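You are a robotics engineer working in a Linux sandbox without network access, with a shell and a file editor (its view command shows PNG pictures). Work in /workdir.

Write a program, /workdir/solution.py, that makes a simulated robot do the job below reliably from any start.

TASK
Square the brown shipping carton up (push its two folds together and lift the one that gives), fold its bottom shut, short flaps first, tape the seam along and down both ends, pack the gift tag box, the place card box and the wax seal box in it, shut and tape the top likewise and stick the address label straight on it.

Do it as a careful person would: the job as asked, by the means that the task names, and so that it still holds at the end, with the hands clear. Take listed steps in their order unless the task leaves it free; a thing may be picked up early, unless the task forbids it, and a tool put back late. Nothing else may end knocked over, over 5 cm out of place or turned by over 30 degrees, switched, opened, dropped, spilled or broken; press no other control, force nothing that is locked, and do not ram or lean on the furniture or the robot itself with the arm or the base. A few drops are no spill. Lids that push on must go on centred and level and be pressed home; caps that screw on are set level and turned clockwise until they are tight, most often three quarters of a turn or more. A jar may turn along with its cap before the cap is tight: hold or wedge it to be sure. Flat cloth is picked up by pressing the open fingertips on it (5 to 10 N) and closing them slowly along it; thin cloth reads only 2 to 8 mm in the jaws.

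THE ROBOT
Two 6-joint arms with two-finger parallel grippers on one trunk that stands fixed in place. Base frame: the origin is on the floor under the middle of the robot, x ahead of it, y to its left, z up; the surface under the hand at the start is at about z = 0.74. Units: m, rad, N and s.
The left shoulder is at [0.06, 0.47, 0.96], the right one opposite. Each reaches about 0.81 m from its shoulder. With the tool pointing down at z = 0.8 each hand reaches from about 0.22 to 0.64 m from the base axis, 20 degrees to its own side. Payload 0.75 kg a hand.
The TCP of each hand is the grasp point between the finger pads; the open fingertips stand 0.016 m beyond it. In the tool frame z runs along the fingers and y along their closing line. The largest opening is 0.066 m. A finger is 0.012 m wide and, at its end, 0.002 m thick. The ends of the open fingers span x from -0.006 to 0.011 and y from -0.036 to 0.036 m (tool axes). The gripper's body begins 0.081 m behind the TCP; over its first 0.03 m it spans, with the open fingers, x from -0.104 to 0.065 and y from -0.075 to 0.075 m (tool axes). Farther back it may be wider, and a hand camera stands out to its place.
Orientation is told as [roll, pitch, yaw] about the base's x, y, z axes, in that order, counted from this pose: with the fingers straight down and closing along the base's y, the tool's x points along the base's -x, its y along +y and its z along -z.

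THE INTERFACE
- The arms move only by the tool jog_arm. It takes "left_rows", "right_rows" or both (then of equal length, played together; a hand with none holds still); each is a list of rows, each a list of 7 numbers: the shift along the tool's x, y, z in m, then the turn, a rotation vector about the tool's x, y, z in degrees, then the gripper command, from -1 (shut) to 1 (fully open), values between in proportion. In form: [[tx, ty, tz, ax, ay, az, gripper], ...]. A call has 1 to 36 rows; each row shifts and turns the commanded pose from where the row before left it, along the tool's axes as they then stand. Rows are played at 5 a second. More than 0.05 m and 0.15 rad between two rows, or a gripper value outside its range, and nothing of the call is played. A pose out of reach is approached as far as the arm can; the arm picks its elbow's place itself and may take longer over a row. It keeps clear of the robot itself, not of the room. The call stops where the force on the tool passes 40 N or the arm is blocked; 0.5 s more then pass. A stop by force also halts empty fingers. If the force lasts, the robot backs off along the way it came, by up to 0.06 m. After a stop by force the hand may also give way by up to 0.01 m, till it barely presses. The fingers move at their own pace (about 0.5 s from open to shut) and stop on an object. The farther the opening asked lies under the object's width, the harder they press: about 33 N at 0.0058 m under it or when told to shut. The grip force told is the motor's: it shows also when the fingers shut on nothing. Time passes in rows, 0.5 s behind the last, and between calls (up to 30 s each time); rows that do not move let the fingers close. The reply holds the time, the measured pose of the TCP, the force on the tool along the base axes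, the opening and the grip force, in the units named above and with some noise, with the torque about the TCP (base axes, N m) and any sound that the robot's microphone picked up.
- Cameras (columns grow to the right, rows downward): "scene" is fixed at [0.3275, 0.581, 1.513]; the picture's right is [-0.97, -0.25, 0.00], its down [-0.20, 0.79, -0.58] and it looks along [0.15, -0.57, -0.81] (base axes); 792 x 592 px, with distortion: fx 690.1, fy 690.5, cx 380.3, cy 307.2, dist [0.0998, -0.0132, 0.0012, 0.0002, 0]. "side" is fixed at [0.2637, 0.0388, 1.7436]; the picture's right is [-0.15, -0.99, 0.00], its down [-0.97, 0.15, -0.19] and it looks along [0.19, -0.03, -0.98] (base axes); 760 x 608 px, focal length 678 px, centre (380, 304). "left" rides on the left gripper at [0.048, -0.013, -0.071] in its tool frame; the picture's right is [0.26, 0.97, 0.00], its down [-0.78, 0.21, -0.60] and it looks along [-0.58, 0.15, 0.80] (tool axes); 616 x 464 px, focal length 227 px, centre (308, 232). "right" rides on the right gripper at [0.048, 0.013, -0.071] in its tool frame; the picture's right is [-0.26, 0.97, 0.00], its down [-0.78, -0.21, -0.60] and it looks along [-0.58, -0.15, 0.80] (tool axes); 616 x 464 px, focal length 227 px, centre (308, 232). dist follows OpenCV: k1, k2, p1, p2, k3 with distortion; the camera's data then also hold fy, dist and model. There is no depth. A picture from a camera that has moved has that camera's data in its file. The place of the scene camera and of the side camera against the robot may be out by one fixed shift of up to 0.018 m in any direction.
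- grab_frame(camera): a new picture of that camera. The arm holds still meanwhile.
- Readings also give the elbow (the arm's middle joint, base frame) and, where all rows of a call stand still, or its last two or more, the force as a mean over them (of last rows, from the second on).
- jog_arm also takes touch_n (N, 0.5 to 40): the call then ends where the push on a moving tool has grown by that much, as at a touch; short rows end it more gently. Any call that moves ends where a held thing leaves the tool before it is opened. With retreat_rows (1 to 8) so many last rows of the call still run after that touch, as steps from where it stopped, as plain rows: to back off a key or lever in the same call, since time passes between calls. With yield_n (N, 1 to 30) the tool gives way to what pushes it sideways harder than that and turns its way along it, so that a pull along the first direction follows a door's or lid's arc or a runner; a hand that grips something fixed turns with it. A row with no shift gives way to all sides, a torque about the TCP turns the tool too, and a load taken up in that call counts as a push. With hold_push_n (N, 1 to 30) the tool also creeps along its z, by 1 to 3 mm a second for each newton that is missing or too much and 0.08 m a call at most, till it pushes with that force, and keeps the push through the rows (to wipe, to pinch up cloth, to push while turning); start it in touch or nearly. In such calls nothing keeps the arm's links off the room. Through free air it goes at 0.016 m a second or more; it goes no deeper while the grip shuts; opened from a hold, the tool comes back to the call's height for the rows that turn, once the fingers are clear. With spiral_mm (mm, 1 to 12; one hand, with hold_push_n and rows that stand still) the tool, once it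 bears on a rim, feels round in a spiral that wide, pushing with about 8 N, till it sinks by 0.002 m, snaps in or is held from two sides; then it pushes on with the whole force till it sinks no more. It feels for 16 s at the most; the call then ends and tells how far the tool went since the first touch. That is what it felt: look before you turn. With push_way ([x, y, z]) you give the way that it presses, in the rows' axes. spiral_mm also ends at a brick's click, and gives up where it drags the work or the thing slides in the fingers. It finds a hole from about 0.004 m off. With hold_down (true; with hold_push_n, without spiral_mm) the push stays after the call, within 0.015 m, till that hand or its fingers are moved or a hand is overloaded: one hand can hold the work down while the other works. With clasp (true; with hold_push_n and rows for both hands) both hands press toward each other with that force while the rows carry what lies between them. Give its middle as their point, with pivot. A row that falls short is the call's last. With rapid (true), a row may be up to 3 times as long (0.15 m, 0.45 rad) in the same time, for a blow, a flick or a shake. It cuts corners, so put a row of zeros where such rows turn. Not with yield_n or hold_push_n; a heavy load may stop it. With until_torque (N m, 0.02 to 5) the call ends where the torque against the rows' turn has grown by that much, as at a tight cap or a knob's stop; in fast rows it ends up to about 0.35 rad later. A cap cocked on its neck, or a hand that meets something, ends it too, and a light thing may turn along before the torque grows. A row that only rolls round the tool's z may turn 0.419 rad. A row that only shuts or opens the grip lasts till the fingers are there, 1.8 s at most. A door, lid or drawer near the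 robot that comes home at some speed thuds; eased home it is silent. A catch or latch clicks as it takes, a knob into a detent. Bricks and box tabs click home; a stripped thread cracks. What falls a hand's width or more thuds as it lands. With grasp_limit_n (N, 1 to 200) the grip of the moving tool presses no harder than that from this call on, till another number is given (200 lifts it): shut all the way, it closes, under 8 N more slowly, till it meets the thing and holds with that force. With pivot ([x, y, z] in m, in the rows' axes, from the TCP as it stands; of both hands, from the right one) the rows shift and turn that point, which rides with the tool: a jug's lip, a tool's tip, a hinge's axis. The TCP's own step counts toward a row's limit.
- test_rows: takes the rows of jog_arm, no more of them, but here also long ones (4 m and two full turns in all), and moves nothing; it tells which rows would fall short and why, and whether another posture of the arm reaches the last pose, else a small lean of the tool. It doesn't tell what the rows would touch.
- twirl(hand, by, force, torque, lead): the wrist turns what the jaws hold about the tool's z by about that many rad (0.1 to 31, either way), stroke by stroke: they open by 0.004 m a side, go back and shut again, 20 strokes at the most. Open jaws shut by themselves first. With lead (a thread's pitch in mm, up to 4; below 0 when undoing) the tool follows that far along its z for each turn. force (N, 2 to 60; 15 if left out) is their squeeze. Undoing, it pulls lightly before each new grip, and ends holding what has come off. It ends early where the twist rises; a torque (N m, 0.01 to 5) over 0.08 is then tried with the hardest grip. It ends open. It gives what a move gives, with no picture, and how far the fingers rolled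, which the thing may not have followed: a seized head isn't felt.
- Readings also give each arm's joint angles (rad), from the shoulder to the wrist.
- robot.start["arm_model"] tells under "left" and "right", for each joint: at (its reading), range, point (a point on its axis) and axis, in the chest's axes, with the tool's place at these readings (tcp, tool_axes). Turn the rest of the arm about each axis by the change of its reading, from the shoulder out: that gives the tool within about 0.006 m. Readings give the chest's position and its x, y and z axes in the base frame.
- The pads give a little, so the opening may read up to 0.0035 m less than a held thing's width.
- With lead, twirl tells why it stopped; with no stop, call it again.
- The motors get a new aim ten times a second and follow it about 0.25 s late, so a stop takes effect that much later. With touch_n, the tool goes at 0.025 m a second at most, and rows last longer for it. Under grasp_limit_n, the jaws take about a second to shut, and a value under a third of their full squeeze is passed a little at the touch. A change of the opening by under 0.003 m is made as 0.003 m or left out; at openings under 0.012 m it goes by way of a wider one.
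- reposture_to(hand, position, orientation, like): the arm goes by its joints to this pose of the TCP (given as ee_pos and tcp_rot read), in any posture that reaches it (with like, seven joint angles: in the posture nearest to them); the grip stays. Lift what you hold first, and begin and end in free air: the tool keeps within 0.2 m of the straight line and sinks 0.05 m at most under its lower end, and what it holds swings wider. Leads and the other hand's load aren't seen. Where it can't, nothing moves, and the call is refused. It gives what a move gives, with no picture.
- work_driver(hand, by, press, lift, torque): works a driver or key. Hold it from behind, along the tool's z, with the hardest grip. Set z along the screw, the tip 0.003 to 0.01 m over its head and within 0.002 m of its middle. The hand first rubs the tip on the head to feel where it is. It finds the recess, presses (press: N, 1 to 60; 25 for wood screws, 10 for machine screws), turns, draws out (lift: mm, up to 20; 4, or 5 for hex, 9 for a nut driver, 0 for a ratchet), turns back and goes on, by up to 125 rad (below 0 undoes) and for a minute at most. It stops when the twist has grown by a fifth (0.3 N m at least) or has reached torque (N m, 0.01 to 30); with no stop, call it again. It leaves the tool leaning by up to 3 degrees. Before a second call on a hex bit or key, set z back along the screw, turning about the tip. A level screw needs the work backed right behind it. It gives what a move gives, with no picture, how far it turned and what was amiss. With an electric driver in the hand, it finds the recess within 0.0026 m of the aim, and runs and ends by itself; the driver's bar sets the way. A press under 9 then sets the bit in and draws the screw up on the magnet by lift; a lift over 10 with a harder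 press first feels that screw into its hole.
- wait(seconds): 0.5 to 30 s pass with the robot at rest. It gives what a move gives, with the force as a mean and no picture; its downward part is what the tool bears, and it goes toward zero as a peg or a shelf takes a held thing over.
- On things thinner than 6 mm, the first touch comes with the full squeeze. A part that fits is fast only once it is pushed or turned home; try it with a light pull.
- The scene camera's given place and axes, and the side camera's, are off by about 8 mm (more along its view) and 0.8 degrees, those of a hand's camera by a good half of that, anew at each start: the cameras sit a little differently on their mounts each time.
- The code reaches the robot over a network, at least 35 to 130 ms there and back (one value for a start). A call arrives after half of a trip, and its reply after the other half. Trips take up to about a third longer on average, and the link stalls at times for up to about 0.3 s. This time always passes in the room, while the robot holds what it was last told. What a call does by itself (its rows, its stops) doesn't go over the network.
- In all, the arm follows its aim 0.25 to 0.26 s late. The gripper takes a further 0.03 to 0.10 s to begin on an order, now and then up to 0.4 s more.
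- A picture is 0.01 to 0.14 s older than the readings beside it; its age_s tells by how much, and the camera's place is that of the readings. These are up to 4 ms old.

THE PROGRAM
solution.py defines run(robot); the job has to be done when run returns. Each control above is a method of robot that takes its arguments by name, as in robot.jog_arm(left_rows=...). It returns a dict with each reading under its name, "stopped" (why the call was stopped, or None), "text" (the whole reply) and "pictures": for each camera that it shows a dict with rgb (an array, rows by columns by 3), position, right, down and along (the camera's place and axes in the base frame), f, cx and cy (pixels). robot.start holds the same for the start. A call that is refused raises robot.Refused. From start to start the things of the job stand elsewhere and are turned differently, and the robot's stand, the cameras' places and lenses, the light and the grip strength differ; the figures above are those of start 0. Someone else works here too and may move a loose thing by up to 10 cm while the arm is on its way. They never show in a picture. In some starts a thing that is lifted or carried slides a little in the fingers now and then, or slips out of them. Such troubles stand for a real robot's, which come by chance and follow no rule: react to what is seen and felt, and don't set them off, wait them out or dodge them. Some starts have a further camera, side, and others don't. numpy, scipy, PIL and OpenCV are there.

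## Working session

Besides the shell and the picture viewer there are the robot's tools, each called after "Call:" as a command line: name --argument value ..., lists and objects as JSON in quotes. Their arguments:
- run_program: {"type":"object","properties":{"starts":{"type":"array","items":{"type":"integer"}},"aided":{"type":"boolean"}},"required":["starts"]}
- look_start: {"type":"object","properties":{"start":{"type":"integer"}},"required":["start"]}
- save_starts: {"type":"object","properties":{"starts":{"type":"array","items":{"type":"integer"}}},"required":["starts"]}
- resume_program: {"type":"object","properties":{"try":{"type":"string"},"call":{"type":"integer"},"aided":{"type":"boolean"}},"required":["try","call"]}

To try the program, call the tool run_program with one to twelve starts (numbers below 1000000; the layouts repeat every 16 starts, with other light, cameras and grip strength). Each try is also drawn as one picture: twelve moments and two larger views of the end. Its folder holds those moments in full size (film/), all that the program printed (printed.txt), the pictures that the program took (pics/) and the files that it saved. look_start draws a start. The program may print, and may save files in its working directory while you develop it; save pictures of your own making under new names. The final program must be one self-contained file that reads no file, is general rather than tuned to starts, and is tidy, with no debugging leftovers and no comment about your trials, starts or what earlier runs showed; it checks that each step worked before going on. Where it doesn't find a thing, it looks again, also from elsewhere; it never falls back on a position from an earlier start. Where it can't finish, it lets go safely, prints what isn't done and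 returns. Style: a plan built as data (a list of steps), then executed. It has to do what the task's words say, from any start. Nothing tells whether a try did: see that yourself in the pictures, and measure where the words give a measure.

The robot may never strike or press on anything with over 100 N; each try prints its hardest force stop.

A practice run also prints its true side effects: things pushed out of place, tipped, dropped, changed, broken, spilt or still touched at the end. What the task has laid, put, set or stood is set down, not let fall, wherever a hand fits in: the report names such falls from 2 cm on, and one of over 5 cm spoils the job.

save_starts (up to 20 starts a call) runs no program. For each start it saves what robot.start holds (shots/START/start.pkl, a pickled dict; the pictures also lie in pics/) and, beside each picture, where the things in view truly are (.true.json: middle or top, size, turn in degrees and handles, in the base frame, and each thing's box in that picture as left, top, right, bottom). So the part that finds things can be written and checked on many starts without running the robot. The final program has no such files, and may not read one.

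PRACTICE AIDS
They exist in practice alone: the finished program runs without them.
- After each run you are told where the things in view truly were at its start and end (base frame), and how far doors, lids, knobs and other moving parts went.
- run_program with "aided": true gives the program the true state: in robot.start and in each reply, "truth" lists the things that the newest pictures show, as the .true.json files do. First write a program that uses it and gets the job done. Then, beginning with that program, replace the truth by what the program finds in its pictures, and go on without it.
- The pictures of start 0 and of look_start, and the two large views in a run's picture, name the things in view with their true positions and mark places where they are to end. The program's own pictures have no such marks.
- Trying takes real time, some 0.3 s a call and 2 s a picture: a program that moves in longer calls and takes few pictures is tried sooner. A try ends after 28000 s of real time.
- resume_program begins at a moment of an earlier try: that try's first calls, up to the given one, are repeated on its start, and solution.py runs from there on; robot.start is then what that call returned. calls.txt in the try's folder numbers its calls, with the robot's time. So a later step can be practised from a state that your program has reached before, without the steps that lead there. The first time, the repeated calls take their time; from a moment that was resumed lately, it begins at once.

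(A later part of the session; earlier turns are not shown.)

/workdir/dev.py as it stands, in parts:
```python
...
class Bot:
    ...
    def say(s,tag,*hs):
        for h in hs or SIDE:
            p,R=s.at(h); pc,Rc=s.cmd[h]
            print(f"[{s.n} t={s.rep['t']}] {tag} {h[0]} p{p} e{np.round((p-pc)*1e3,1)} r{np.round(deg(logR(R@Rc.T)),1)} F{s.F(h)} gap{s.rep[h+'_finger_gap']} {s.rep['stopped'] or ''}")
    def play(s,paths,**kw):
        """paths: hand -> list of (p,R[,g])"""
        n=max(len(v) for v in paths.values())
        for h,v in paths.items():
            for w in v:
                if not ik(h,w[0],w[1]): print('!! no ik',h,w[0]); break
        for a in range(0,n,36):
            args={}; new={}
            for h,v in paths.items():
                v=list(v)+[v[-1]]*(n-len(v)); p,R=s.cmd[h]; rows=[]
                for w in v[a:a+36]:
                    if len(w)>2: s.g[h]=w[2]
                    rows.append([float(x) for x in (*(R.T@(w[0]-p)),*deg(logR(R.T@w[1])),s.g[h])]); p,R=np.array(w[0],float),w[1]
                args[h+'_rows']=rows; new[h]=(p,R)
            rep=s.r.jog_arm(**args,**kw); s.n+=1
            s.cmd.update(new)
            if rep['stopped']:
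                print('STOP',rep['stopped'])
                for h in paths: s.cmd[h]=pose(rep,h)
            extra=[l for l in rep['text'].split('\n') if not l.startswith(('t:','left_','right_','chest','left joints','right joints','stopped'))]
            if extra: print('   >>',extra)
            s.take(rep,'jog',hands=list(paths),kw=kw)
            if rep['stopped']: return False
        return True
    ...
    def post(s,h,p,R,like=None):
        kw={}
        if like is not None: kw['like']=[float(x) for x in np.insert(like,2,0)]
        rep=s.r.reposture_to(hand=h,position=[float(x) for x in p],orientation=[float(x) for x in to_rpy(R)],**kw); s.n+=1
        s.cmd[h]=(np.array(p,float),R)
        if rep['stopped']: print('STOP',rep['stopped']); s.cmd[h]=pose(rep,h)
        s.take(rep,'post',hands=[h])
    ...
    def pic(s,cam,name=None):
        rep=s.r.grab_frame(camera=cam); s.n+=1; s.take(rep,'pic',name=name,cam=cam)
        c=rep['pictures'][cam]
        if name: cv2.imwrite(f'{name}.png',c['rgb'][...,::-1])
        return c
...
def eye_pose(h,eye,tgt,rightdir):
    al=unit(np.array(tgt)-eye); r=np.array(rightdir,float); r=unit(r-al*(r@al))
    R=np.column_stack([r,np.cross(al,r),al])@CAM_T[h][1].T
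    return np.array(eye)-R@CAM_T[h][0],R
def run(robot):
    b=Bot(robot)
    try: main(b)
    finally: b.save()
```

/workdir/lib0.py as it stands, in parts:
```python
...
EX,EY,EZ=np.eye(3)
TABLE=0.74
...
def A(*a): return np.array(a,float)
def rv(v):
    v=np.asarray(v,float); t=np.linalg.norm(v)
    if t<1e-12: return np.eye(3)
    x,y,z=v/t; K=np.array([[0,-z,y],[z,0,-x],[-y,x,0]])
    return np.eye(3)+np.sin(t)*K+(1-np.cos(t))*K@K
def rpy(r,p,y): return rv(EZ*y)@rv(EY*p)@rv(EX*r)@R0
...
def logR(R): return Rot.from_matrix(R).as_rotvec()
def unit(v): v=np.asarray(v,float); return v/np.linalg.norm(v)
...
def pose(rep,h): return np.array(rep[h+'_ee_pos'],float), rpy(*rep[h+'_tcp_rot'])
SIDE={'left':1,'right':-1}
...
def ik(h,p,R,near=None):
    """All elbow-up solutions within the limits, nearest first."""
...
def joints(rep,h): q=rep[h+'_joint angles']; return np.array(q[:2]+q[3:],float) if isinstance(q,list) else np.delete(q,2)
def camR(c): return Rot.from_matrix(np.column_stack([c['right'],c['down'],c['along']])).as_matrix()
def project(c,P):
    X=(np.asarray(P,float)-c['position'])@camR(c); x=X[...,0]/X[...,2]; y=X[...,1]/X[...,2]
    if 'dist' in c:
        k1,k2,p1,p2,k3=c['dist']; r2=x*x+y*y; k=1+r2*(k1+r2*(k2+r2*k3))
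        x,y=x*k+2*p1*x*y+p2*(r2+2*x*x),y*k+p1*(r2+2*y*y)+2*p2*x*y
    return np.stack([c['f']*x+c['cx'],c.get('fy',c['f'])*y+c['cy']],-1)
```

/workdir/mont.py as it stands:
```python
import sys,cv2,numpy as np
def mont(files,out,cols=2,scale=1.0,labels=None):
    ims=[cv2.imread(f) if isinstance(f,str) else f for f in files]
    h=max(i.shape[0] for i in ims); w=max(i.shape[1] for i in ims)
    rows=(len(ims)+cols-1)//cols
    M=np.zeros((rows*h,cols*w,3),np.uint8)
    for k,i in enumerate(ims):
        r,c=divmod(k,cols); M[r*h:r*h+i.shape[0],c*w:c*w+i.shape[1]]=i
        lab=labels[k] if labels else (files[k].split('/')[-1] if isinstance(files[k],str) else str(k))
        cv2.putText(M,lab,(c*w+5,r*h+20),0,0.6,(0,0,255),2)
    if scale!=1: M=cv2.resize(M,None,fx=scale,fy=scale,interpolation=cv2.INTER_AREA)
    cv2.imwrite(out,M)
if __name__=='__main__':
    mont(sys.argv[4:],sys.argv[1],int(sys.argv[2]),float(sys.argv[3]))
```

View /workdir/v/a.png

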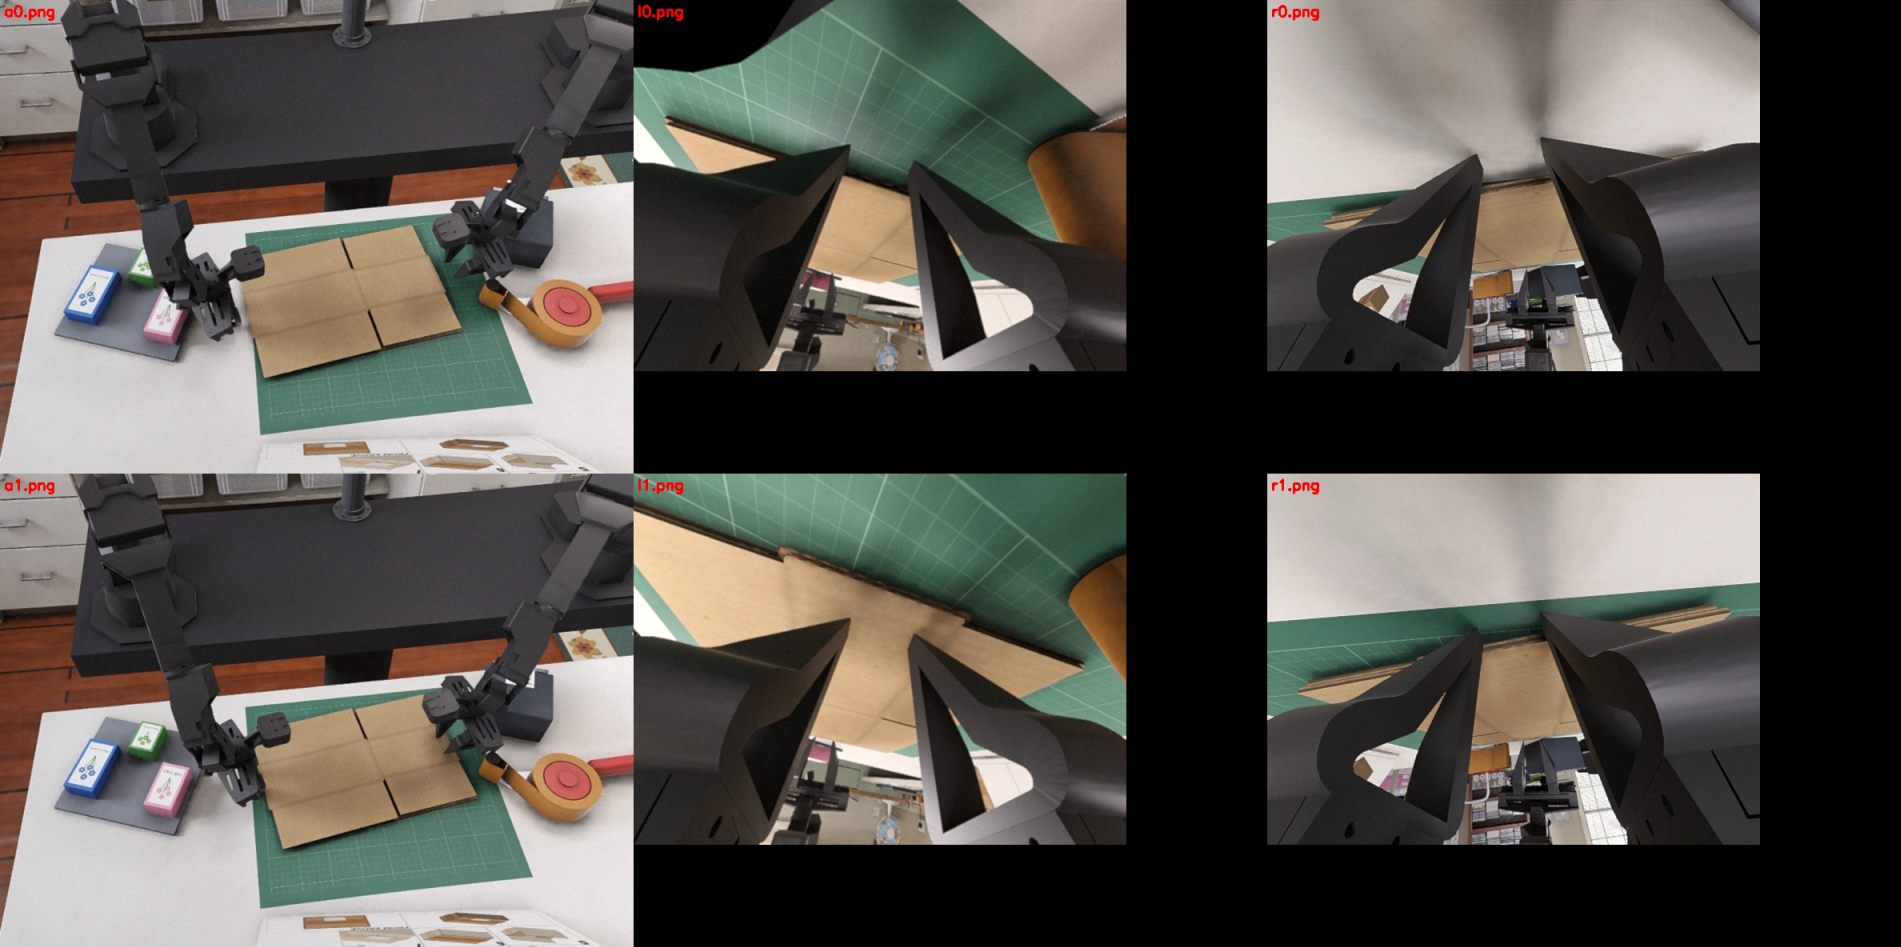

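```bash
cd /workdir
cat >> lib0.py <<'E'
def ortho(c,z=0.74,res=0.003,x=(0.15,0.9),y=(0.7,-0.7)):
    X,Y=np.meshgrid(np.arange(x[1],x[0],-res),np.arange(y[0],y[1],-res),indexing='ij')
    uv=project(c,np.stack([X,Y,np.full_like(X,z)],-1)).astype(np.float32)
    return cv2.remap(c['rgb'],uv[...,0],uv[...,1],cv2.INTER_CUBIC)[...,::-1].copy()
E
python3 - <<'E'
import re
s=open('/workdir/dev.py').read()
s=s.replace("def run(robot):\n    b=Bot(robot)","def run(robot):\n    sys.stdout=open('out.txt','w',buffering=1)\n    b=Bot(robot)")
s=s.replace("print('STOP',rep['stopped'])\n","print('STOP',rep['stopped'][:70])\n").replace("{s.rep['stopped'] or ''}","").replace("'right joints','stopped'","'right joints','stopped'")
open('/workdir/dev.py','w').write(s)
E
cat > t.py <<'E'
from lib0 import *
from mont import mont
ims=[]
for i,k,x,y in [(5,'scene',(0.24,0.70),(0.32,-0.18)),(4,'scene',(0.24,0.70),(0.34,-0.16))]:
    s=pickle.load(open(f'shots/{i}/start.pkl','rb'))
    ims.append(ortho(s['pictures'][k],res=0.0005,x=x,y=y))
mont(ims,'v/a.png',2,1)
E
python3 t.py
```

```text
(no output)
```

View /workdir/v/a.png

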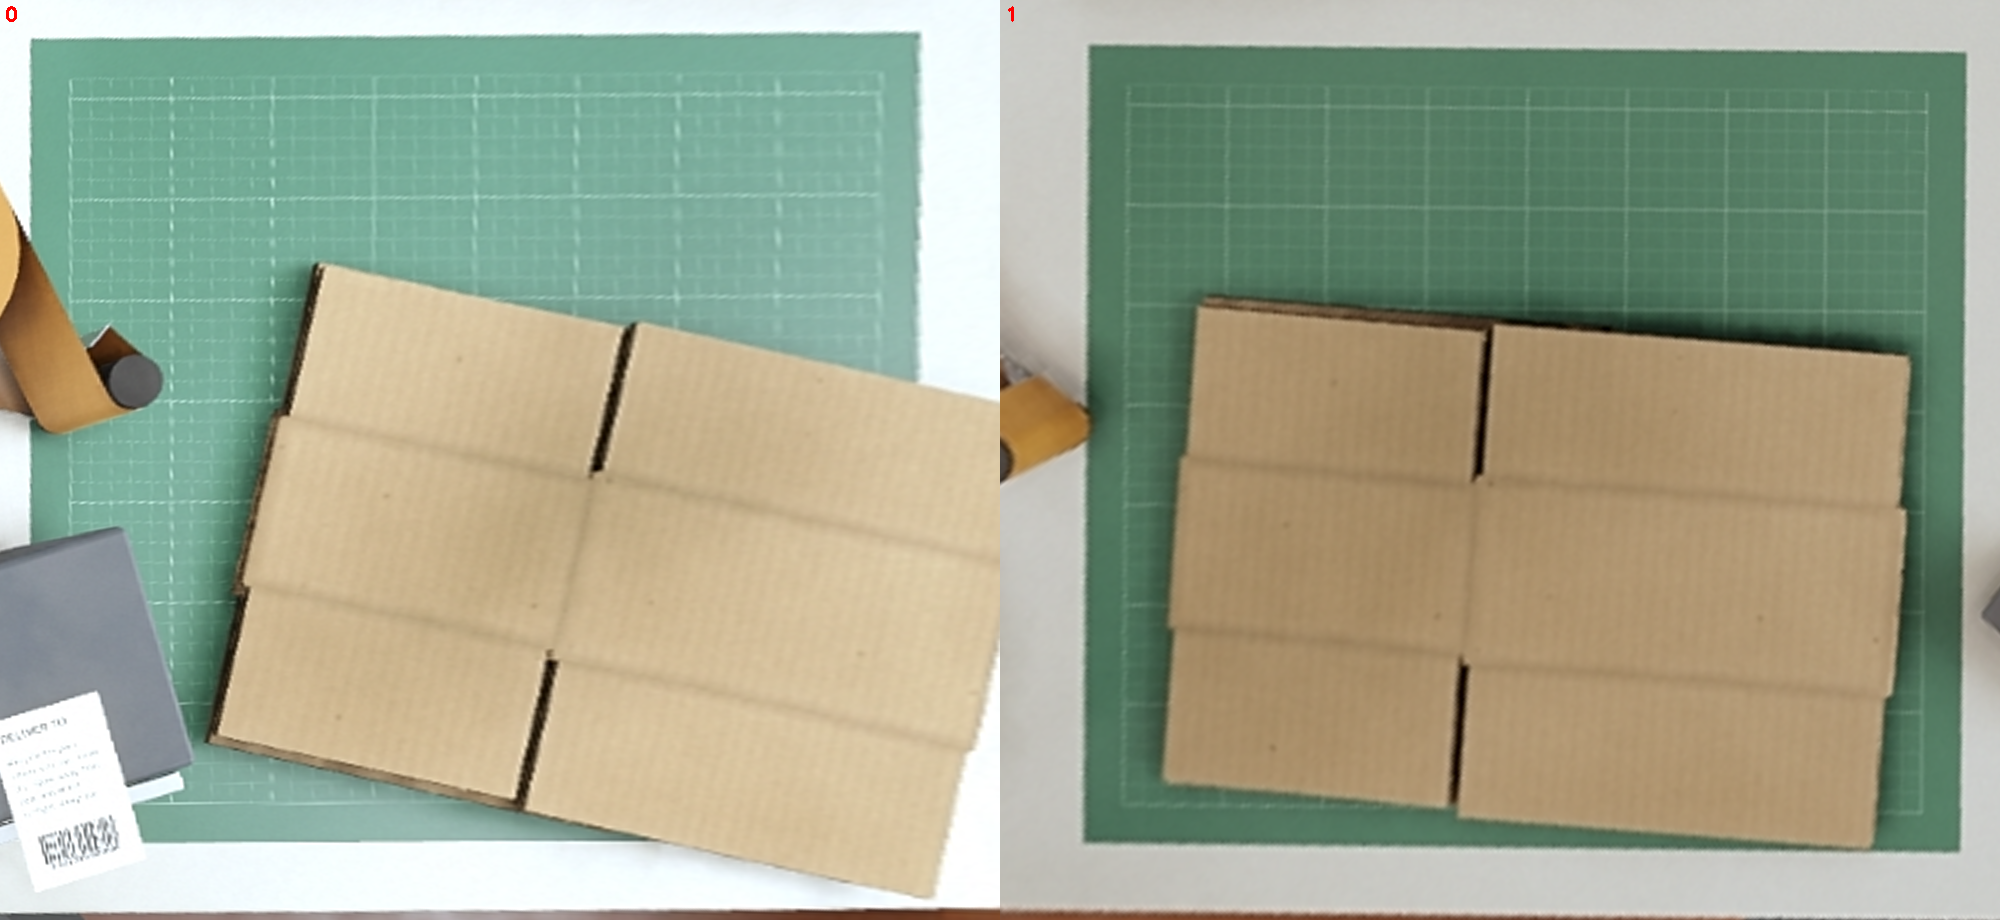

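```bash
cd /workdir; cat > vis.py <<'E'
class View:
    """A picture with its camera."""
    def __init__(s,c):
        s.rgb=np.asarray(c['rgb']); s.p=np.array(c['position'],float); s.R=camR(c)
        s.K=(c['f'],c.get('fy',c['f']),c['cx'],c['cy']); s.dist=c.get('dist')
        s.h,s.w=s.rgb.shape[:2]
        l=np.log(cv2.GaussianBlur(s.rgb.astype(np.float32),(0,0),0.6)+12)
        s.feat=np.dstack([l.mean(2),l[...,1]-l[...,0],l[...,1]-l[...,2]])
    def project(s,P,p=None,R=None):
        X=(np.asarray(P,float)-(s.p if p is None else p))@(s.R if R is None else R)
        z=np.maximum(X[...,2],1e-3); x=X[...,0]/z; y=X[...,1]/z
        if s.dist is not None:
            k1,k2,p1,p2,k3=s.dist; r2=np.minimum(x*x+y*y,2.0); k=1+r2*(k1+r2*(k2+r2*k3))
            x,y=x*k+2*p1*x*y+p2*(r2+2*x*x),y*k+p1*(r2+2*y*y)+2*p2*x*y
        return np.stack([s.K[0]*x+s.K[2],s.K[1]*y+s.K[3]],-1)
    def inside(s,uv,m=2): return (uv[...,0]>m)&(uv[...,0]<s.w-1-m)&(uv[...,1]>m)&(uv[...,1]<s.h-1-m)
    def sample(s,uv,img=None):
        img=s.feat if img is None else img; f=uv.reshape(-1,2).astype(np.float32); n=len(f)
        f=np.vstack([f,np.zeros((-n%1000,2),np.float32)]).reshape(-1,1000,2)
        o=cv2.remap(img,f[...,0],f[...,1],cv2.INTER_LINEAR,borderMode=cv2.BORDER_REPLICATE)
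        return o.reshape((-1,)+img.shape[2:])[:n].reshape(uv.shape[:-1]+img.shape[2:])
    def normals(s,P,T,N):
        uv=s.project(P); t=s.project(P+1e-3*T)-uv; t/=np.linalg.norm(t,axis=1,keepdims=True)+1e-12
        n=np.stack([-t[:,1],t[:,0]],1); k=((s.project(P+1e-3*N)-uv)*n).sum(1)
        return uv,t,n*np.where(k<0,-1,1)[:,None],np.abs(k)*1e3
    def profile(s,uv,t,n,reach,along=(-1.5,0,1.5)):
        d=np.arange(-reach,reach+0.01,0.5)
        g=uv[:,None,None]+d[None,:,None,None]*n[:,None,None]+np.array(along)[None,None,:,None]*t[:,None,None]
        return d,s.sample(g).mean(2),s.inside(g[:,:,0])
def peak(d,sc):
    k=np.clip(sc.argmax(1),1,len(d)-2); i=np.arange(len(k)); a,b,c=sc[i,k-1],sc[i,k],sc[i,k+1]
    return d[k]+0.5*np.clip(0.5*(a-c)/np.minimum(a-2*b+c,-1e-9),-1,1),b*(b>=a)*(b>=c)
def segs(lines,step):
    P,T,N=[],[],[]
    for a,b,n in lines:
        a,b=np.asarray(a,float),np.asarray(b,float); k=max(2,int(np.linalg.norm(b-a)/step))
        P.append(a+(b-a)*((np.arange(k)+0.5)/k)[:,None]); T.append(np.tile(unit(b-a),(k,1))); N.append(np.tile(n,(k,1)))
    return np.vstack(P),np.vstack(T),np.vstack(N).astype(float)
MAT_RIM=segs([((k*0.2,-0.22,0),(k*0.2,0.22,0),(k,0,0)) for k in(1,-1)]+[((-0.2,k*0.22,0),(0.2,k*0.22,0),(0,k,0)) for k in(1,-1)],0.005)
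MAT_GRID=segs([((x,-0.2,0),(x,0.2,0),EX) for x in np.arange(-0.18,0.18,0.05)]+[((-0.18,y,0),(0.18,y,0),EY) for y in np.arange(-0.2,0.21,0.05)],0.01)
def rim_marks(v,mat,reach):
    P,T,N=MAT_RIM; P=P+mat; uv,t,n,k=v.normals(P,T,N)
    ok=v.inside(uv,-reach)&((P-v.p)@v.R[:,2]>0.03)&(k>100); P,uv,t,n=P[ok],uv[ok],t[ok],n[ok]
    if len(P)==0: return P,uv,n
    d,f,ins=v.profile(uv,t,n,reach+3)
    i,o=f[:,:-12],f[:,12:]; e=np.exp(f[...,0]*1.0)
    good=(i[...,1]-o[...,1]>0.12)&(i[...,1]>0.1)&(o[...,0]-i[...,0]>0.15)&(o[...,2]<0.17)&ins[:,:-12]&ins[:,12:]
    off,sc=peak(d[6:-6],(e[:,7:-5]-e[:,5:-7])*good)
    ok=sc>6
    return P[ok],(uv+off[:,None]*n)[ok],n[ok]
def grid_marks(v,mat,reach):
    P,T,N=MAT_GRID; P=P+mat; uv,t,n,k=v.normals(P,T,N)
    ok=v.inside(uv,6)&((P-v.p)@v.R[:,2]>0.03)&(k>300); P,uv,t,n=P[ok],uv[ok],t[ok],n[ok]
    if len(P)==0: return P,uv,n
    d,f,ins=v.profile(uv,t,n,reach+2)
    i,m,o=f[:,:-8],f[:,4:-4],f[:,8:]
    good=(np.minimum(i[...,1],o[...,1])>0.15)&(np.abs(i[...,0]-o[...,0])<0.12)
    off,sc=peak(d[4:-4],(m[...,0]-0.5*(i[...,0]+o[...,0]))*good)
    ok=sc>0.03
    return P[ok],(uv+off[:,None]*n)[ok],n[ok]
def fit_mat(v,mat,sp=0.01,sr=0.06,reaches=(45,25,12,6,3,2)):
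    p0,Rg=v.p.copy(),v.R.copy(); x=np.zeros(6); info=None
    for reach in reaches:
        m=[rim_marks(v,mat,reach)]+([grid_marks(v,mat,reach)] if reach<=3 else [])
        P,uv,n=(np.vstack(a) for a in zip(*m))
        if len(P)<15: return None
        sc=max(0.4,reach/6)
        def res(x):
            r=((v.project(P,p0+x[:3],rv(x[3:])@Rg)-uv)*n).sum(1)/sc
            return np.concatenate([np.sign(r)*np.sqrt(np.log1p(r*r))*0.5,x[:3]/sp,x[3:]/sr])
        o=least_squares(res,x,x_scale=[0.01]*3+[0.03]*3,max_nfev=30); x=o.x
        v.p,v.R=p0+x[:3],rv(x[3:])@Rg
    r=((v.project(P)-uv)*n).sum(1)
    return dict(n=[len(a[0]) for a in m],inl=float(np.mean(np.abs(r)<0.7)),med=float(np.median(np.abs(r))),cov=np.linalg.inv(o.jac.T@o.jac),x=x,marks=(P,uv,n))
def draw_mat(v,mat):
    im=v.rgb[...,::-1].copy()
    for P in (MAT_RIM[0],MAT_GRID[0]):
        P=P+mat; P=P[(P-v.p)@v.R[:,2]>0.02]
        for u in v.project(P):
            if v.inside(u): im[int(round(u[1])),int(round(u[0]))]=(0,0,255)
    return im
E
cat > t.py <<'E'
from lib0 import *
exec(open('vis.py').read())
from mont import mont
L=pickle.load(open('runs/003_start15/log.pkl','rb'))
mat=A(0.52,-0.03,0.74)
ims=[];labs=[]
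for e in L:
    if e['what']=='pic':
        c=dict(e['cams'][e['cam']]); c['rgb']=cv2.imread(f"runs/003_start15/{e['name']}.png")[...,::-1]
        v=View(c); o=fit_mat(v,mat,0.02)
        if o is None: print(e['name'],'none'); continue
        print(e['name'],e['cam'],o['n'],round(o['inl'],2),round(o['med'],2),np.round(o['x'][:3]*1e3,1),np.round(deg(o['x'][3:]),2),np.round(np.sqrt(np.diag(o['cov']))[:3]*1e3,1))
        ims.append(draw_mat(v,mat));labs.append(e['name'])
mont(ims[::6],'v/a.png',3,0.8,labs[::6])
E
time python3 t.py
```

```text
s0 side [298, 229] 0.99 0.12 [-3.2 -8.4  1.4] [ 0.18 -0.1  -0.2 ] [2.5 3.6 1.4]
s1 scene [203, 153] 0.97 0.07 [-5.3 -4.9 15.5] [ 0.01 -0.86 -0.41] [2.  0.9 1.1]
c0 left [136, 145] 0.99 0.1 [ -3.  -15.3   1.5] [ 1.04 -0.61 -0.66] [0.4 0.9 0.4]
c1 left [168, 160] 0.99 0.13 [ -2.4 -12.2   1.6] [ 1.09 -0.69 -1.01] [0.5 0.4 0.5]
c2 left [117, 150] 0.99 0.13 [  4.5 -14.    4.3] [ 0.44 -0.58 -0.86] [0.7 0.5 0.4]
c3 left [121, 91] 1.0 0.07 [ -3.  -10.2  -3.8] [ 0.87 -1.15 -0.86] [0.6 0.9 1.3]
c4 left [166, 158] 0.99 0.14 [ -2.4 -14.9   0.5] [ 0.78 -0.7  -0.55] [0.2 0.3 0.2]
c5 left [124, 116] 0.93 0.13 [ -2.4 -12.6   1.4] [ 0.92 -0.56 -1.02] [0.4 0.3 0.5]
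c6 left [72, 47] 0.99 0.05 [10.5 -4.7  1.4] [ 0.37  1.07 -1.04] [2.  1.4 0.3]
c7 left [95, 41] 1.0 0.09 [-0.7 -7.6 -6.2] [ 0.56 -1.13 -1.41] [1.6 2.7 2. ]
c8 left [121, 110] 0.99 0.11 [ -1.5 -14.6   1.6] [ 0.83 -0.59 -0.97] [0.2 0.7 0.5]
c9 left [129, 91] 0.99 0.09 [ -2.5 -11.5   1.9] [ 1.05 -0.54 -1.19] [0.3 0.4 0.7]
c10 left [63, 35] 0.99 0.1 [  8.8 -14.3   4.2] [ 0.55  0.57 -1.15] [6.2 3.  1.2]
c11 left [92, 12] 0.84 0.1 [-18.6 -31.3  -3.3] [ 3.28 -1.43  6.48] [0.4 0.9 0.9]
c12 left [169, 173] 0.99 0.16 [ -2.4 -12.    1.6] [ 0.94 -0.67 -0.56] [1.  0.8 0.5]
c13 left [213, 171] 0.98 0.12 [  4.3 -13.8   4.1] [ 0.38 -0.71 -0.53] [0.8 0.7 0.3]
c14 left [119, 140] 1.0 0.07 [ -5.  -10.4  -5. ] [ 0.95 -1.42 -0.45] [1.2 1.2 1.2]
c15 right [190, 161] 0.99 0.11 [ 1.4 -8.5 10.3] [ 3.13  2.41 -3.39] [0.3 0.5 0.3]
c16 right [251, 228] 0.99 0.13 [  7.  -14.8  13.5] [ 3.22  2.32 -4.64] [0.3 0.3 0.3]
c17 right [194, 195] 0.99 0.12 [ 17.3 -19.1  14.9] [ 3.25  2.53 -4.68] [0.4 0.4 0.2]
c18 right [170, 103] 0.97 0.15 [  0.2 -16.1   2.7] [ 3.7   2.5  -4.71] [1.1 1.4 0.6]
c19 right [142, 161] 0.99 0.11 [  2.1 -10.6   9.8] [ 2.98  2.75 -3.02] [0.3 0.3 0.3]
c20 right [176, 190] 0.98 0.14 [  9.3 -14.7  12.2] [ 2.76  2.68 -4.86] [0.3 0.3 0.3]
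c21 right [100, 45] 0.88 0.09 [24.4  9.   7.7] [-0.38  4.39 -3.58] [1.8 1.1 1.8]
c22 right [146, 70] 0.96 0.11 [  2.2 -17.5   1.7] [ 3.35  3.06 -4.65] [1.  1.8 0.7]
c23 right [163, 95] 0.97 0.11 [ 1.8 -6.7  9.6] [ 2.76  2.05 -4.8 ] [0.2 0.5 0.3]
c24 right [240, 129] 0.99 0.12 [  8.3 -13.6  11. ] [ 2.37  1.84 -5.62] [0.2 0.3 0.4]
c25 right [105, 21] 0.89 0.03 [3.3 2.2 7.2] [-2.57 -1.54 -4.5 ] [0.8 1.7 1. ]
c26 right [141, 6] 0.92 0.09 [  1.5  23.1 -15. ] [ 3.24 -0.06 -5.92] [0.3 0.6 0.7]
c27 right [219, 188] 0.98 0.13 [  3.7 -17.4  14.8] [ 3.8   2.71 -2.91] [0.8 0.9 0.5]
c28 right [239, 172] 0.99 0.1 [ 14.3 -19.9  16.3] [ 3.95  2.92 -3.1 ] [0.8 0.8 0.2]
c29 right [127, 115] 0.91 0.1 [-2.8  1.4 -7.4] [ 3.34  1.68 -4.01] [1.2 2.1 1. ]
real	0m3.376s
user	0m3.256s
sys	0m0.166s
```

```bash
cd /workdir; cat > t.py <<'E'
from lib0 import *
exec(open('vis.py').read())
L=pickle.load(open('runs/003_start15/log.pkl','rb'))
mat=A(0.52,-0.02,0.74)
last=None
for e in L:
    if 'left_ee_pos' in e['rep']: last=e
    if e['what']=='pic' and e['cam'] in SIDE:
        h=e['cam'];c=dict(e['cams'][h]); c['rgb']=cv2.imread(f"runs/003_start15/{e['name']}.png")[...,::-1]
        v=View(c); pg,Rg=v.p.copy(),v.R.copy(); o=fit_mat(v,mat,0.02)
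        if o['n'][1]<80: continue
        p,R=pose(last['rep'],h)
        dR=v.R@Rg.T; pt=v.p+dR@(p-pg)
        print(e['name'],h[0],'mount',np.round(R.T@(pg-p)*1e3,1),'dp',np.round((pt-p)*1e3,1),'dr',np.round(deg(logR(dR)),1),'tool',np.round(deg(R.T@logR(dR)),1),np.round(joints(last['rep'],h),2))
print(logR(R.T@Rg), R.T@Rg)
E
python3 t.py
```

```text
c0 l mount [ 47.2 -12.4 -70.3] dp [-2.1 -4.6  2.3] dr [ 1.  -0.6 -0.7] tool [-1.1 -0.6  0.6] [0.83 0.54 1.18 0.   1.45 0.83]
c1 l mount [ 48.4 -12.1 -70.9] dp [-2.2 -1.9  1.5] dr [ 1.1 -0.7 -1. ] tool [-1.1  0.1  1.2] [0.62 0.33 1.7  0.76 0.86 0.18]
c2 l mount [ 47.6 -12.7 -70.9] dp [ 5.1 -3.1  4. ] dr [ 0.4 -0.6 -0.9] tool [-0.2 -0.5  1. ] [0.59 0.32 1.76 0.92 0.83 1.59]
c3 l mount [ 48.6 -12.4 -71.3] dp [-3.4 -1.  -3.2] dr [ 0.9 -1.1 -0.9] tool [-0.5 -0.2  1.6] [ 0.84  0.18  1.96 -0.17  0.24  0.2 ]
c4 l mount [ 48.5 -12.2 -70.6] dp [-1.4 -4.4  1.3] dr [ 0.8 -0.7 -0.6] tool [-0.8 -0.7  0.5] [0.94 0.97 0.63 0.   1.56 0.94]
c5 l mount [ 48.8 -11.7 -71.2] dp [-2.4 -2.4  1.3] dr [ 0.9 -0.6 -1. ] tool [-0.9  0.2  1.1] [0.79 0.64 1.46 0.77 0.71 0.28]
c8 l mount [ 48.4 -12.1 -70.8] dp [-0.6 -4.4  2.3] dr [ 0.8 -0.6 -1. ] tool [-0.9 -0.6  0.9] [0.84 0.4  1.69 0.   1.09 0.84]
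c9 l mount [ 48.3 -12.5 -70.9] dp [-2.6 -1.3  1.7] dr [ 1.1 -0.5 -1.2] tool [-1.1  0.3  1.2] [ 0.58  0.26  2.08  1.03  0.68 -0.21]
c12 l mount [ 48.4 -12.5 -71.1] dp [-2.  -1.4  1.6] dr [ 0.9 -0.7 -0.6] tool [-1.  -0.2  0.9] [0.64 0.47 1.12 0.59 1.18 0.52]
c13 l mount [ 47.5 -12.5 -71.1] dp [ 5.2 -3.1  3.8] dr [ 0.4 -0.7 -0.5] tool [ 0.2 -0.4  0.9] [0.62 0.47 1.2  0.69 1.11 2.  ]
c14 l mount [ 48.6 -12.2 -71.1] dp [-4.9 -0.7 -4.2] dr [ 1.  -1.4 -0.4] tool [-0.9 -0.3  1.5] [ 0.83  0.29  1.46 -0.05  0.64  0.08]
c15 r mount [ 48.9  12.2 -70.4] dp [-2.4  2.7  7.7] dr [ 3.1  2.4 -3.4] tool [-3.2  2.4  3.3] [0.83 0.54 1.18 0.   1.45 0.82]
c16 r mount [ 49.   12.3 -70.4] dp [ 7.2 -5.  13.6] dr [ 3.2  2.3 -4.6] tool [-3.4 -1.   5. ] [0.62 0.33 1.71 0.77 0.86 0.18]
c17 r mount [ 47.5  11.9 -70.8] dp [15.1 -3.1 16.5] dr [ 3.2  2.5 -4.7] tool [-1.4  3.4  5. ] [0.6  0.32 1.76 0.92 0.83 1.6 ]
c18 r mount [ 49.1  12.8 -71.3] dp [  3.4 -10.8   2.8] dr [ 3.7  2.5 -4.7] tool [ 0.  -0.8  6.4] [ 0.84  0.18  1.97 -0.17  0.24  0.22]
c19 r mount [ 49.2  12.2 -70.2] dp [-2.   0.7  6.9] dr [ 3.   2.7 -3. ] tool [-3.   2.8  2.9] [ 0.94  0.96  0.64 -0.    1.55  0.94]
c20 r mount [ 49.4  12.3 -70.9] dp [ 9.1 -5.6 11.7] dr [ 2.8  2.7 -4.9] tool [-2.9 -0.9  5.4] [0.79 0.63 1.47 0.78 0.71 0.27]
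c23 r mount [ 49.1  12.4 -70.5] dp [-2.   2.9  7.3] dr [ 2.8  2.1 -4.8] tool [-2.9  2.2  4.7] [ 0.84  0.41  1.68 -0.01  1.09  0.84]
c24 r mount [ 48.8  12.5 -70.8] dp [ 9.5 -5.6 10.9] dr [ 2.4  1.8 -5.6] tool [-2.5 -2.1  5.5] [ 0.59  0.26  2.08  1.03  0.68 -0.21]
c27 r mount [ 48.9  12.1 -70.8] dp [ 2.5 -5.7 15. ] dr [ 3.8  2.7 -2.9] tool [-3.8  0.3  3.9] [0.64 0.47 1.12 0.59 1.18 0.51]
c28 r mount [ 47.3  11.8 -71. ] dp [11.  -3.4 18.3] dr [ 3.9  2.9 -3.1] tool [0.  4.  4.2] [0.62 0.47 1.19 0.69 1.11 2.  ]
c29 r mount [ 49.2  13.  -71.4] dp [ 0.5 -9.3  3. ] dr [ 4.1  2.8 -3.2] tool [-1.4 -0.9  5.7] [ 0.83  0.29  1.46 -0.06  0.65  0.09]
[-0.4476 -0.5816  1.7564] [[-0.2533 -0.7768 -0.5766]
 [ 0.9674 -0.2028 -0.1517]
 [ 0.0009 -0.5963  0.8028]]
```

```bash
cd /workdir; cat > e.py <<'E'
def main(b):
    rng=np.random.default_rng(1)
    b.post('right',A(0.25,-0.45,1.05),rpy(0,0,0)); b.post('left',A(0.25,0.45,1.05),rpy(0,0,0))
    b.pic('side','s0');b.pic('scene','s1')
    C=A(*b.truth['C_inside']['top'][:2],TABLE)+A(0.08,-0.05,0)
    k=0
    for h in SIDE:
        s=SIDE[h]; P=[]
        while len(P)<24:
            eye=A(rng.uniform(0.25,0.55),C[1]+s*rng.uniform(-0.05,0.3),rng.uniform(0.95,1.15))
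            a=rng.uniform(0,2*np.pi)
            p,R=eye_pose(h,eye,C+A(*rng.normal(0,0.06,2),0),A(np.cos(a),np.sin(a),0))
            q=ik(h,p,R)
            if not q or p[0]>0.55: continue
            q=q[0]
            if q[2]<0.6 or q[4]<-0.6 or abs(q[3])>1.8 or abs(q[5])>2.9 or min((p+R@A(x,y,z))[2] for x,y,z in[(0,0,0.016),(-0.11,0,-0.08),(0.07,0.07,-0.08),(0.07,-0.07,-0.08)])<0.87: continue
            P.append((q,p,R))
        P.sort(key=lambda t:t[0][5])
        for q,p,R in P:
            try: b.post(h,p,R,q)
            except b.r.Refused as e: print(e); continue
            b.pic(h,f'c{k}'); k+=1
        b.post(h,A(0.25,0.45*s,1.05),rpy(0,0,0))
E
./mk e.py
```

```text
(no output)
```

Call:
run_program --starts '[15,8,13]' --aided true

```text
start 15: the program ran to its end; ended at 116 s after 102 calls; force stops 0; side effects: none; picture: runs/007_start15/film.png
truly, at the start (base frame, m): brown shipping carton middle [0.482, 0.034, 0.742], turned -87.0 degrees; gift tag box middle [0.605, -0.354, 0.764], turned -165.0 degrees; brown shipping carton inside top [0.443, 0.032, 0.818], turned -87.0 degrees; place card box middle [0.462, -0.381, 0.763], turned -165.0 degrees; wax seal box middle [0.513, -0.29, 0.766], turned -165.0 degrees; address label middle [0.383, 0.266, 0.815], turned -103.0 degrees; brown shipping carton left bottom flap middle [0.401, 0.06, 0.748], turned to 0.0 degrees (shut 90.0, open 0.0); brown shipping carton front bottom flap middle [0.399, 0.029, 0.742], turned to 0.0 degrees (shut 90.0, open 0.0); brown shipping carton left wall middle [0.481, 0.064, 0.748], turned to 2.0 degrees (shut 90.0, open 0.0); label feeder middle [0.427, 0.256, 0.777], turned -103.0 degrees; brown shipping carton back bottom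 flap middle [0.406, -0.12, 0.751], turned to 0.0 degrees (shut 90.0, open 0.0); brown shipping carton left top flap middle [0.561, 0.068, 0.748], turned to 0.0 degrees (shut 90.0, open 0.0); brown shipping carton front top flap middle [0.566, 0.038, 0.742], turned to 0.0 degrees (shut 90.0, open 0.0); brown shipping carton back wall middle [0.49, -0.116, 0.751], turned to 178.0 degrees (shut 90.0, open 0.0); brown shipping carton back top flap middle [0.574, -0.112, 0.751], turned to 0.0 degrees (shut 90.0, open 0.0); red tape gun middle [0.58, 0.33, 0.769], turned -90.0 degrees
truly, at the end (base frame, m): brown shipping carton middle [0.482, 0.034, 0.742], turned -87.0 degrees; gift tag box middle [0.605, -0.354, 0.764], turned -165.0 degrees; brown shipping carton inside top [0.443, 0.032, 0.818], turned -87.0 degrees; place card box middle [0.462, -0.381, 0.763], turned -165.0 degrees; wax seal box middle [0.513, -0.29, 0.766], turned -165.0 degrees; address label middle [0.383, 0.266, 0.815], turned -103.0 degrees; label feeder middle [0.427, 0.256, 0.777], turned -103.0 degrees; order board middle [0.525, -0.344, 0.744], turned -165.0 degrees
truly, parts that move: brown shipping carton left bottom flap turns from 90 (shut) to 0 (open) degrees: 0 at the start, 0 to 0 on the way, 0 at the end; brown shipping carton front bottom flap turns from 90 (shut) to 0 (open) degrees: 0 at the start, 0 to 0 on the way, 0 at the end; brown shipping carton left wall turns from 90 (shut) to 0 (open) degrees: 2 at the start, 2 to 2 on the way, 2 at the end; brown shipping carton back bottom flap turns from 90 (shut) to 0 (open) degrees: 0 at the start, 0 to 0 on the way, 0 at the end; brown shipping carton left top flap turns from 90 (shut) to 0 (open) degrees: 0 at the start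, 0 to 0 on the way, 0 at the end; brown shipping carton front top flap turns from 90 (shut) to 0 (open) degrees: 0 at the start, 0 to 0 on the way, 0 at the end; brown shipping carton back wall turns from 90 (shut) to 0 (open) degrees: 178 at the start, 178 to 178 on the way, 178 at the end; brown shipping carton back top flap turns from 90 (shut) to 0 (open) degrees: 0 at the start, 0 to 0 on the way, 0 at the end

start 8: the program ran to its end; ended at 99 s after 101 calls; force stops 0; side effects: none; picture: runs/007_start8/film.png
truly, at the start (base frame, m): gift tag box middle [0.448, -0.432, 0.764], turned -111.0 degrees; brown shipping carton inside top [0.383, -0.049, 0.818], turned -82.0 degrees; place card box middle [0.387, -0.563, 0.763], turned -111.0 degrees; wax seal box middle [0.343, -0.469, 0.766], turned -111.0 degrees; address label middle [0.301, 0.236, 0.815], turned -111.0 degrees; brown shipping carton left bottom flap middle [0.339, -0.024, 0.748], turned to 0.0 degrees (shut 90.0, open 0.0); brown shipping carton left wall middle [0.418, -0.013, 0.748], turned to 2.0 degrees (shut 90.0, open 0.0); brown shipping carton front bottom flap middle [0.339, -0.055, 0.742], turned to 0.0 degrees (shut 90.0, open 0.0); brown shipping carton back bottom flap middle [0.36, -0.203, 0.751], turned to 0.0 degrees (shut 90.0, open 0.0); brown shipping carton left top flap middle [0.497, -0.002, 0.748], turned to 0.0 degrees (shut 90.0, open 0.0); brown shipping carton back wall middle [0.443, -0.192, 0.751], turned to 178.0 degrees (shut 90.0, open 0.0); brown shipping carton front top flap middle [0.505, -0.032, 0.742], turned to 0.0 degrees (shut 90.0, open 0.0); label feeder middle [0.343, 0.22, 0.777], turned -111.0 degrees; order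 board middle [0.393, -0.491, 0.744], turned -111.0 degrees; brown shipping carton back top flap middle [0.526, -0.18, 0.751], turned to 0.0 degrees (shut 90.0, open 0.0); red tape gun middle [0.516, 0.278, 0.769], turned -88.0 degrees
truly, at the end (base frame, m): gift tag box middle [0.448, -0.432, 0.764], turned -111.0 degrees; brown shipping carton inside top [0.383, -0.049, 0.818], turned -82.0 degrees; place card box middle [0.387, -0.563, 0.763], turned -111.0 degrees; wax seal box middle [0.343, -0.469, 0.766], turned -111.0 degrees; address label middle [0.301, 0.236, 0.815], turned -111.0 degrees; order board middle [0.393, -0.491, 0.744], turned -111.0 degrees; label feeder middle [0.343, 0.22, 0.777], turned -111.0 degrees; brown shipping carton back bottom flap middle [0.36, -0.203, 0.751], turned to 0.0 degrees (shut 90.0, open 0.0); red tape gun middle [0.516, 0.278, 0.769], turned -88.0 degrees; brown shipping carton back wall middle [0.443, -0.192, 0.751], turned to 178.0 degrees (shut 90.0, open 0.0)
truly, parts that move: brown shipping carton left bottom flap turns from 90 (shut) to 0 (open) degrees: 0 at the start, 0 to 0 on the way, 0 at the end; brown shipping carton left wall turns from 90 (shut) to 0 (open) degrees: 2 at the start, 2 to 2 on the way, 2 at the end; brown shipping carton front bottom flap turns from 90 (shut) to 0 (open) degrees: 0 at the start, 0 to 0 on the way, 0 at the end; brown shipping carton back bottom flap turns from 90 (shut) to 0 (open) degrees: 0 at the start, 0 to 0 on the way, 0 at the end; brown shipping carton left top flap turns from 90 (shut) to 0 (open) degrees: 0 at the start, 0 to 0 on the way, 0 at the end; brown shipping carton back wall turns from 90 (shut) to 0 (open) degrees: 178 at the start, 178 to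 178 on the way, 178 at the end; brown shipping carton front top flap turns from 90 (shut) to 0 (open) degrees: 0 at the start, 0 to 0 on the way, 0 at the end; brown shipping carton back top flap turns from 90 (shut) to 0 (open) degrees: 0 at the start, 0 to 0 on the way, 0 at the end

start 13: the program ran to its end; ended at 107 s after 102 calls; force stops 0; side effects: none; picture: runs/007_start13/film.png
truly, at the start (base frame, m): brown shipping carton middle [0.466, 0.014, 0.742], turned -88.0 degrees; gift tag box middle [0.39, -0.457, 0.764], turned 62.0 degrees; brown shipping carton inside top [0.426, 0.012, 0.818], turned -88.0 degrees; place card box middle [0.468, -0.335, 0.763], turned 62.0 degrees; wax seal box middle [0.5, -0.434, 0.766], turned 62.0 degrees; address label middle [0.372, 0.28, 0.815], turned -67.0 degrees; order board middle [0.452, -0.406, 0.744], turned 62.0 degrees; brown shipping carton right bottom flap middle [0.392, -0.169, 0.744], turned to -0.0 degrees (shut 90.0, open 0.0); brown shipping carton back wall middle [0.471, -0.136, 0.751], turned to 178.0 degrees (shut 90.0, open 0.0); brown shipping carton left bottom flap middle [0.385, 0.041, 0.748], turned to 0.0 degrees (shut 90.0, open 0.0); brown shipping carton back bottom flap middle [0.387, -0.139, 0.751], turned to 0.0 degrees (shut 90.0, open 0.0); brown shipping carton front bottom flap middle [0.382, 0.011, 0.742], turned to 0.0 degrees (shut 90.0, open 0.0); brown shipping carton back top flap middle [0.554, -0.134, 0.751], turned to 0.0 degrees (shut 90.0, open 0.0); brown shipping carton left wall middle [0.465, 0.044, 0.748], turned to 2.0 degrees (shut 90.0, open 0.0); brown shipping carton left top flap middle [0.545, 0.046, 0.748], turned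 to 0.0 degrees (shut 90.0, open 0.0); brown shipping carton front top flap middle [0.55, 0.016, 0.742], turned to 0.0 degrees (shut 90.0, open 0.0)
truly, at the end (base frame, m): brown shipping carton middle [0.466, 0.014, 0.742], turned -88.0 degrees; gift tag box middle [0.39, -0.457, 0.764], turned 62.0 degrees; brown shipping carton inside top [0.426, 0.012, 0.818], turned -88.0 degrees; place card box middle [0.468, -0.335, 0.763], turned 62.0 degrees; wax seal box middle [0.5, -0.434, 0.766], turned 62.0 degrees; address label middle [0.372, 0.28, 0.815], turned -67.0 degrees; label feeder middle [0.413, 0.298, 0.777], turned -67.0 degrees; order board middle [0.452, -0.406, 0.744], turned 62.0 degrees; brown shipping carton right bottom flap middle [0.392, -0.169, 0.744], turned to -0.0 degrees (shut 90.0, open 0.0); brown shipping carton back bottom flap middle [0.387, -0.139, 0.751], turned to 0.0 degrees (shut 90.0, open 0.0)
truly, parts that move: brown shipping carton right bottom flap turns from 90 (shut) to 0 (open) degrees: -0 at the start, -0 to -0 on the way, -0 at the end; brown shipping carton back wall turns from 90 (shut) to 0 (open) degrees: 178 at the start, 178 to 178 on the way, 178 at the end; brown shipping carton left bottom flap turns from 90 (shut) to 0 (open) degrees: 0 at the start, 0 to 0 on the way, 0 at the end; brown shipping carton back bottom flap turns from 90 (shut) to 0 (open) degrees: 0 at the start, 0 to 0 on the way, 0 at the end; brown shipping carton front bottom flap turns from 90 (shut) to 0 (open) degrees: 0 at the start, 0 to 0 on the way, 0 at the end; brown shipping carton back top flap turns from 90 (shut) to 0 (open) degrees: 0 at the start, 0 to 0 on the way, 0 at the end; brown shipping carton left wall turns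 from 90 (shut) to 0 (open) degrees: 2 at the start, 2 to 2 on the way, 2 at the end; brown shipping carton left top flap turns from 90 (shut) to 0 (open) degrees: 0 at the start, 0 to 0 on the way, 0 at the end
```

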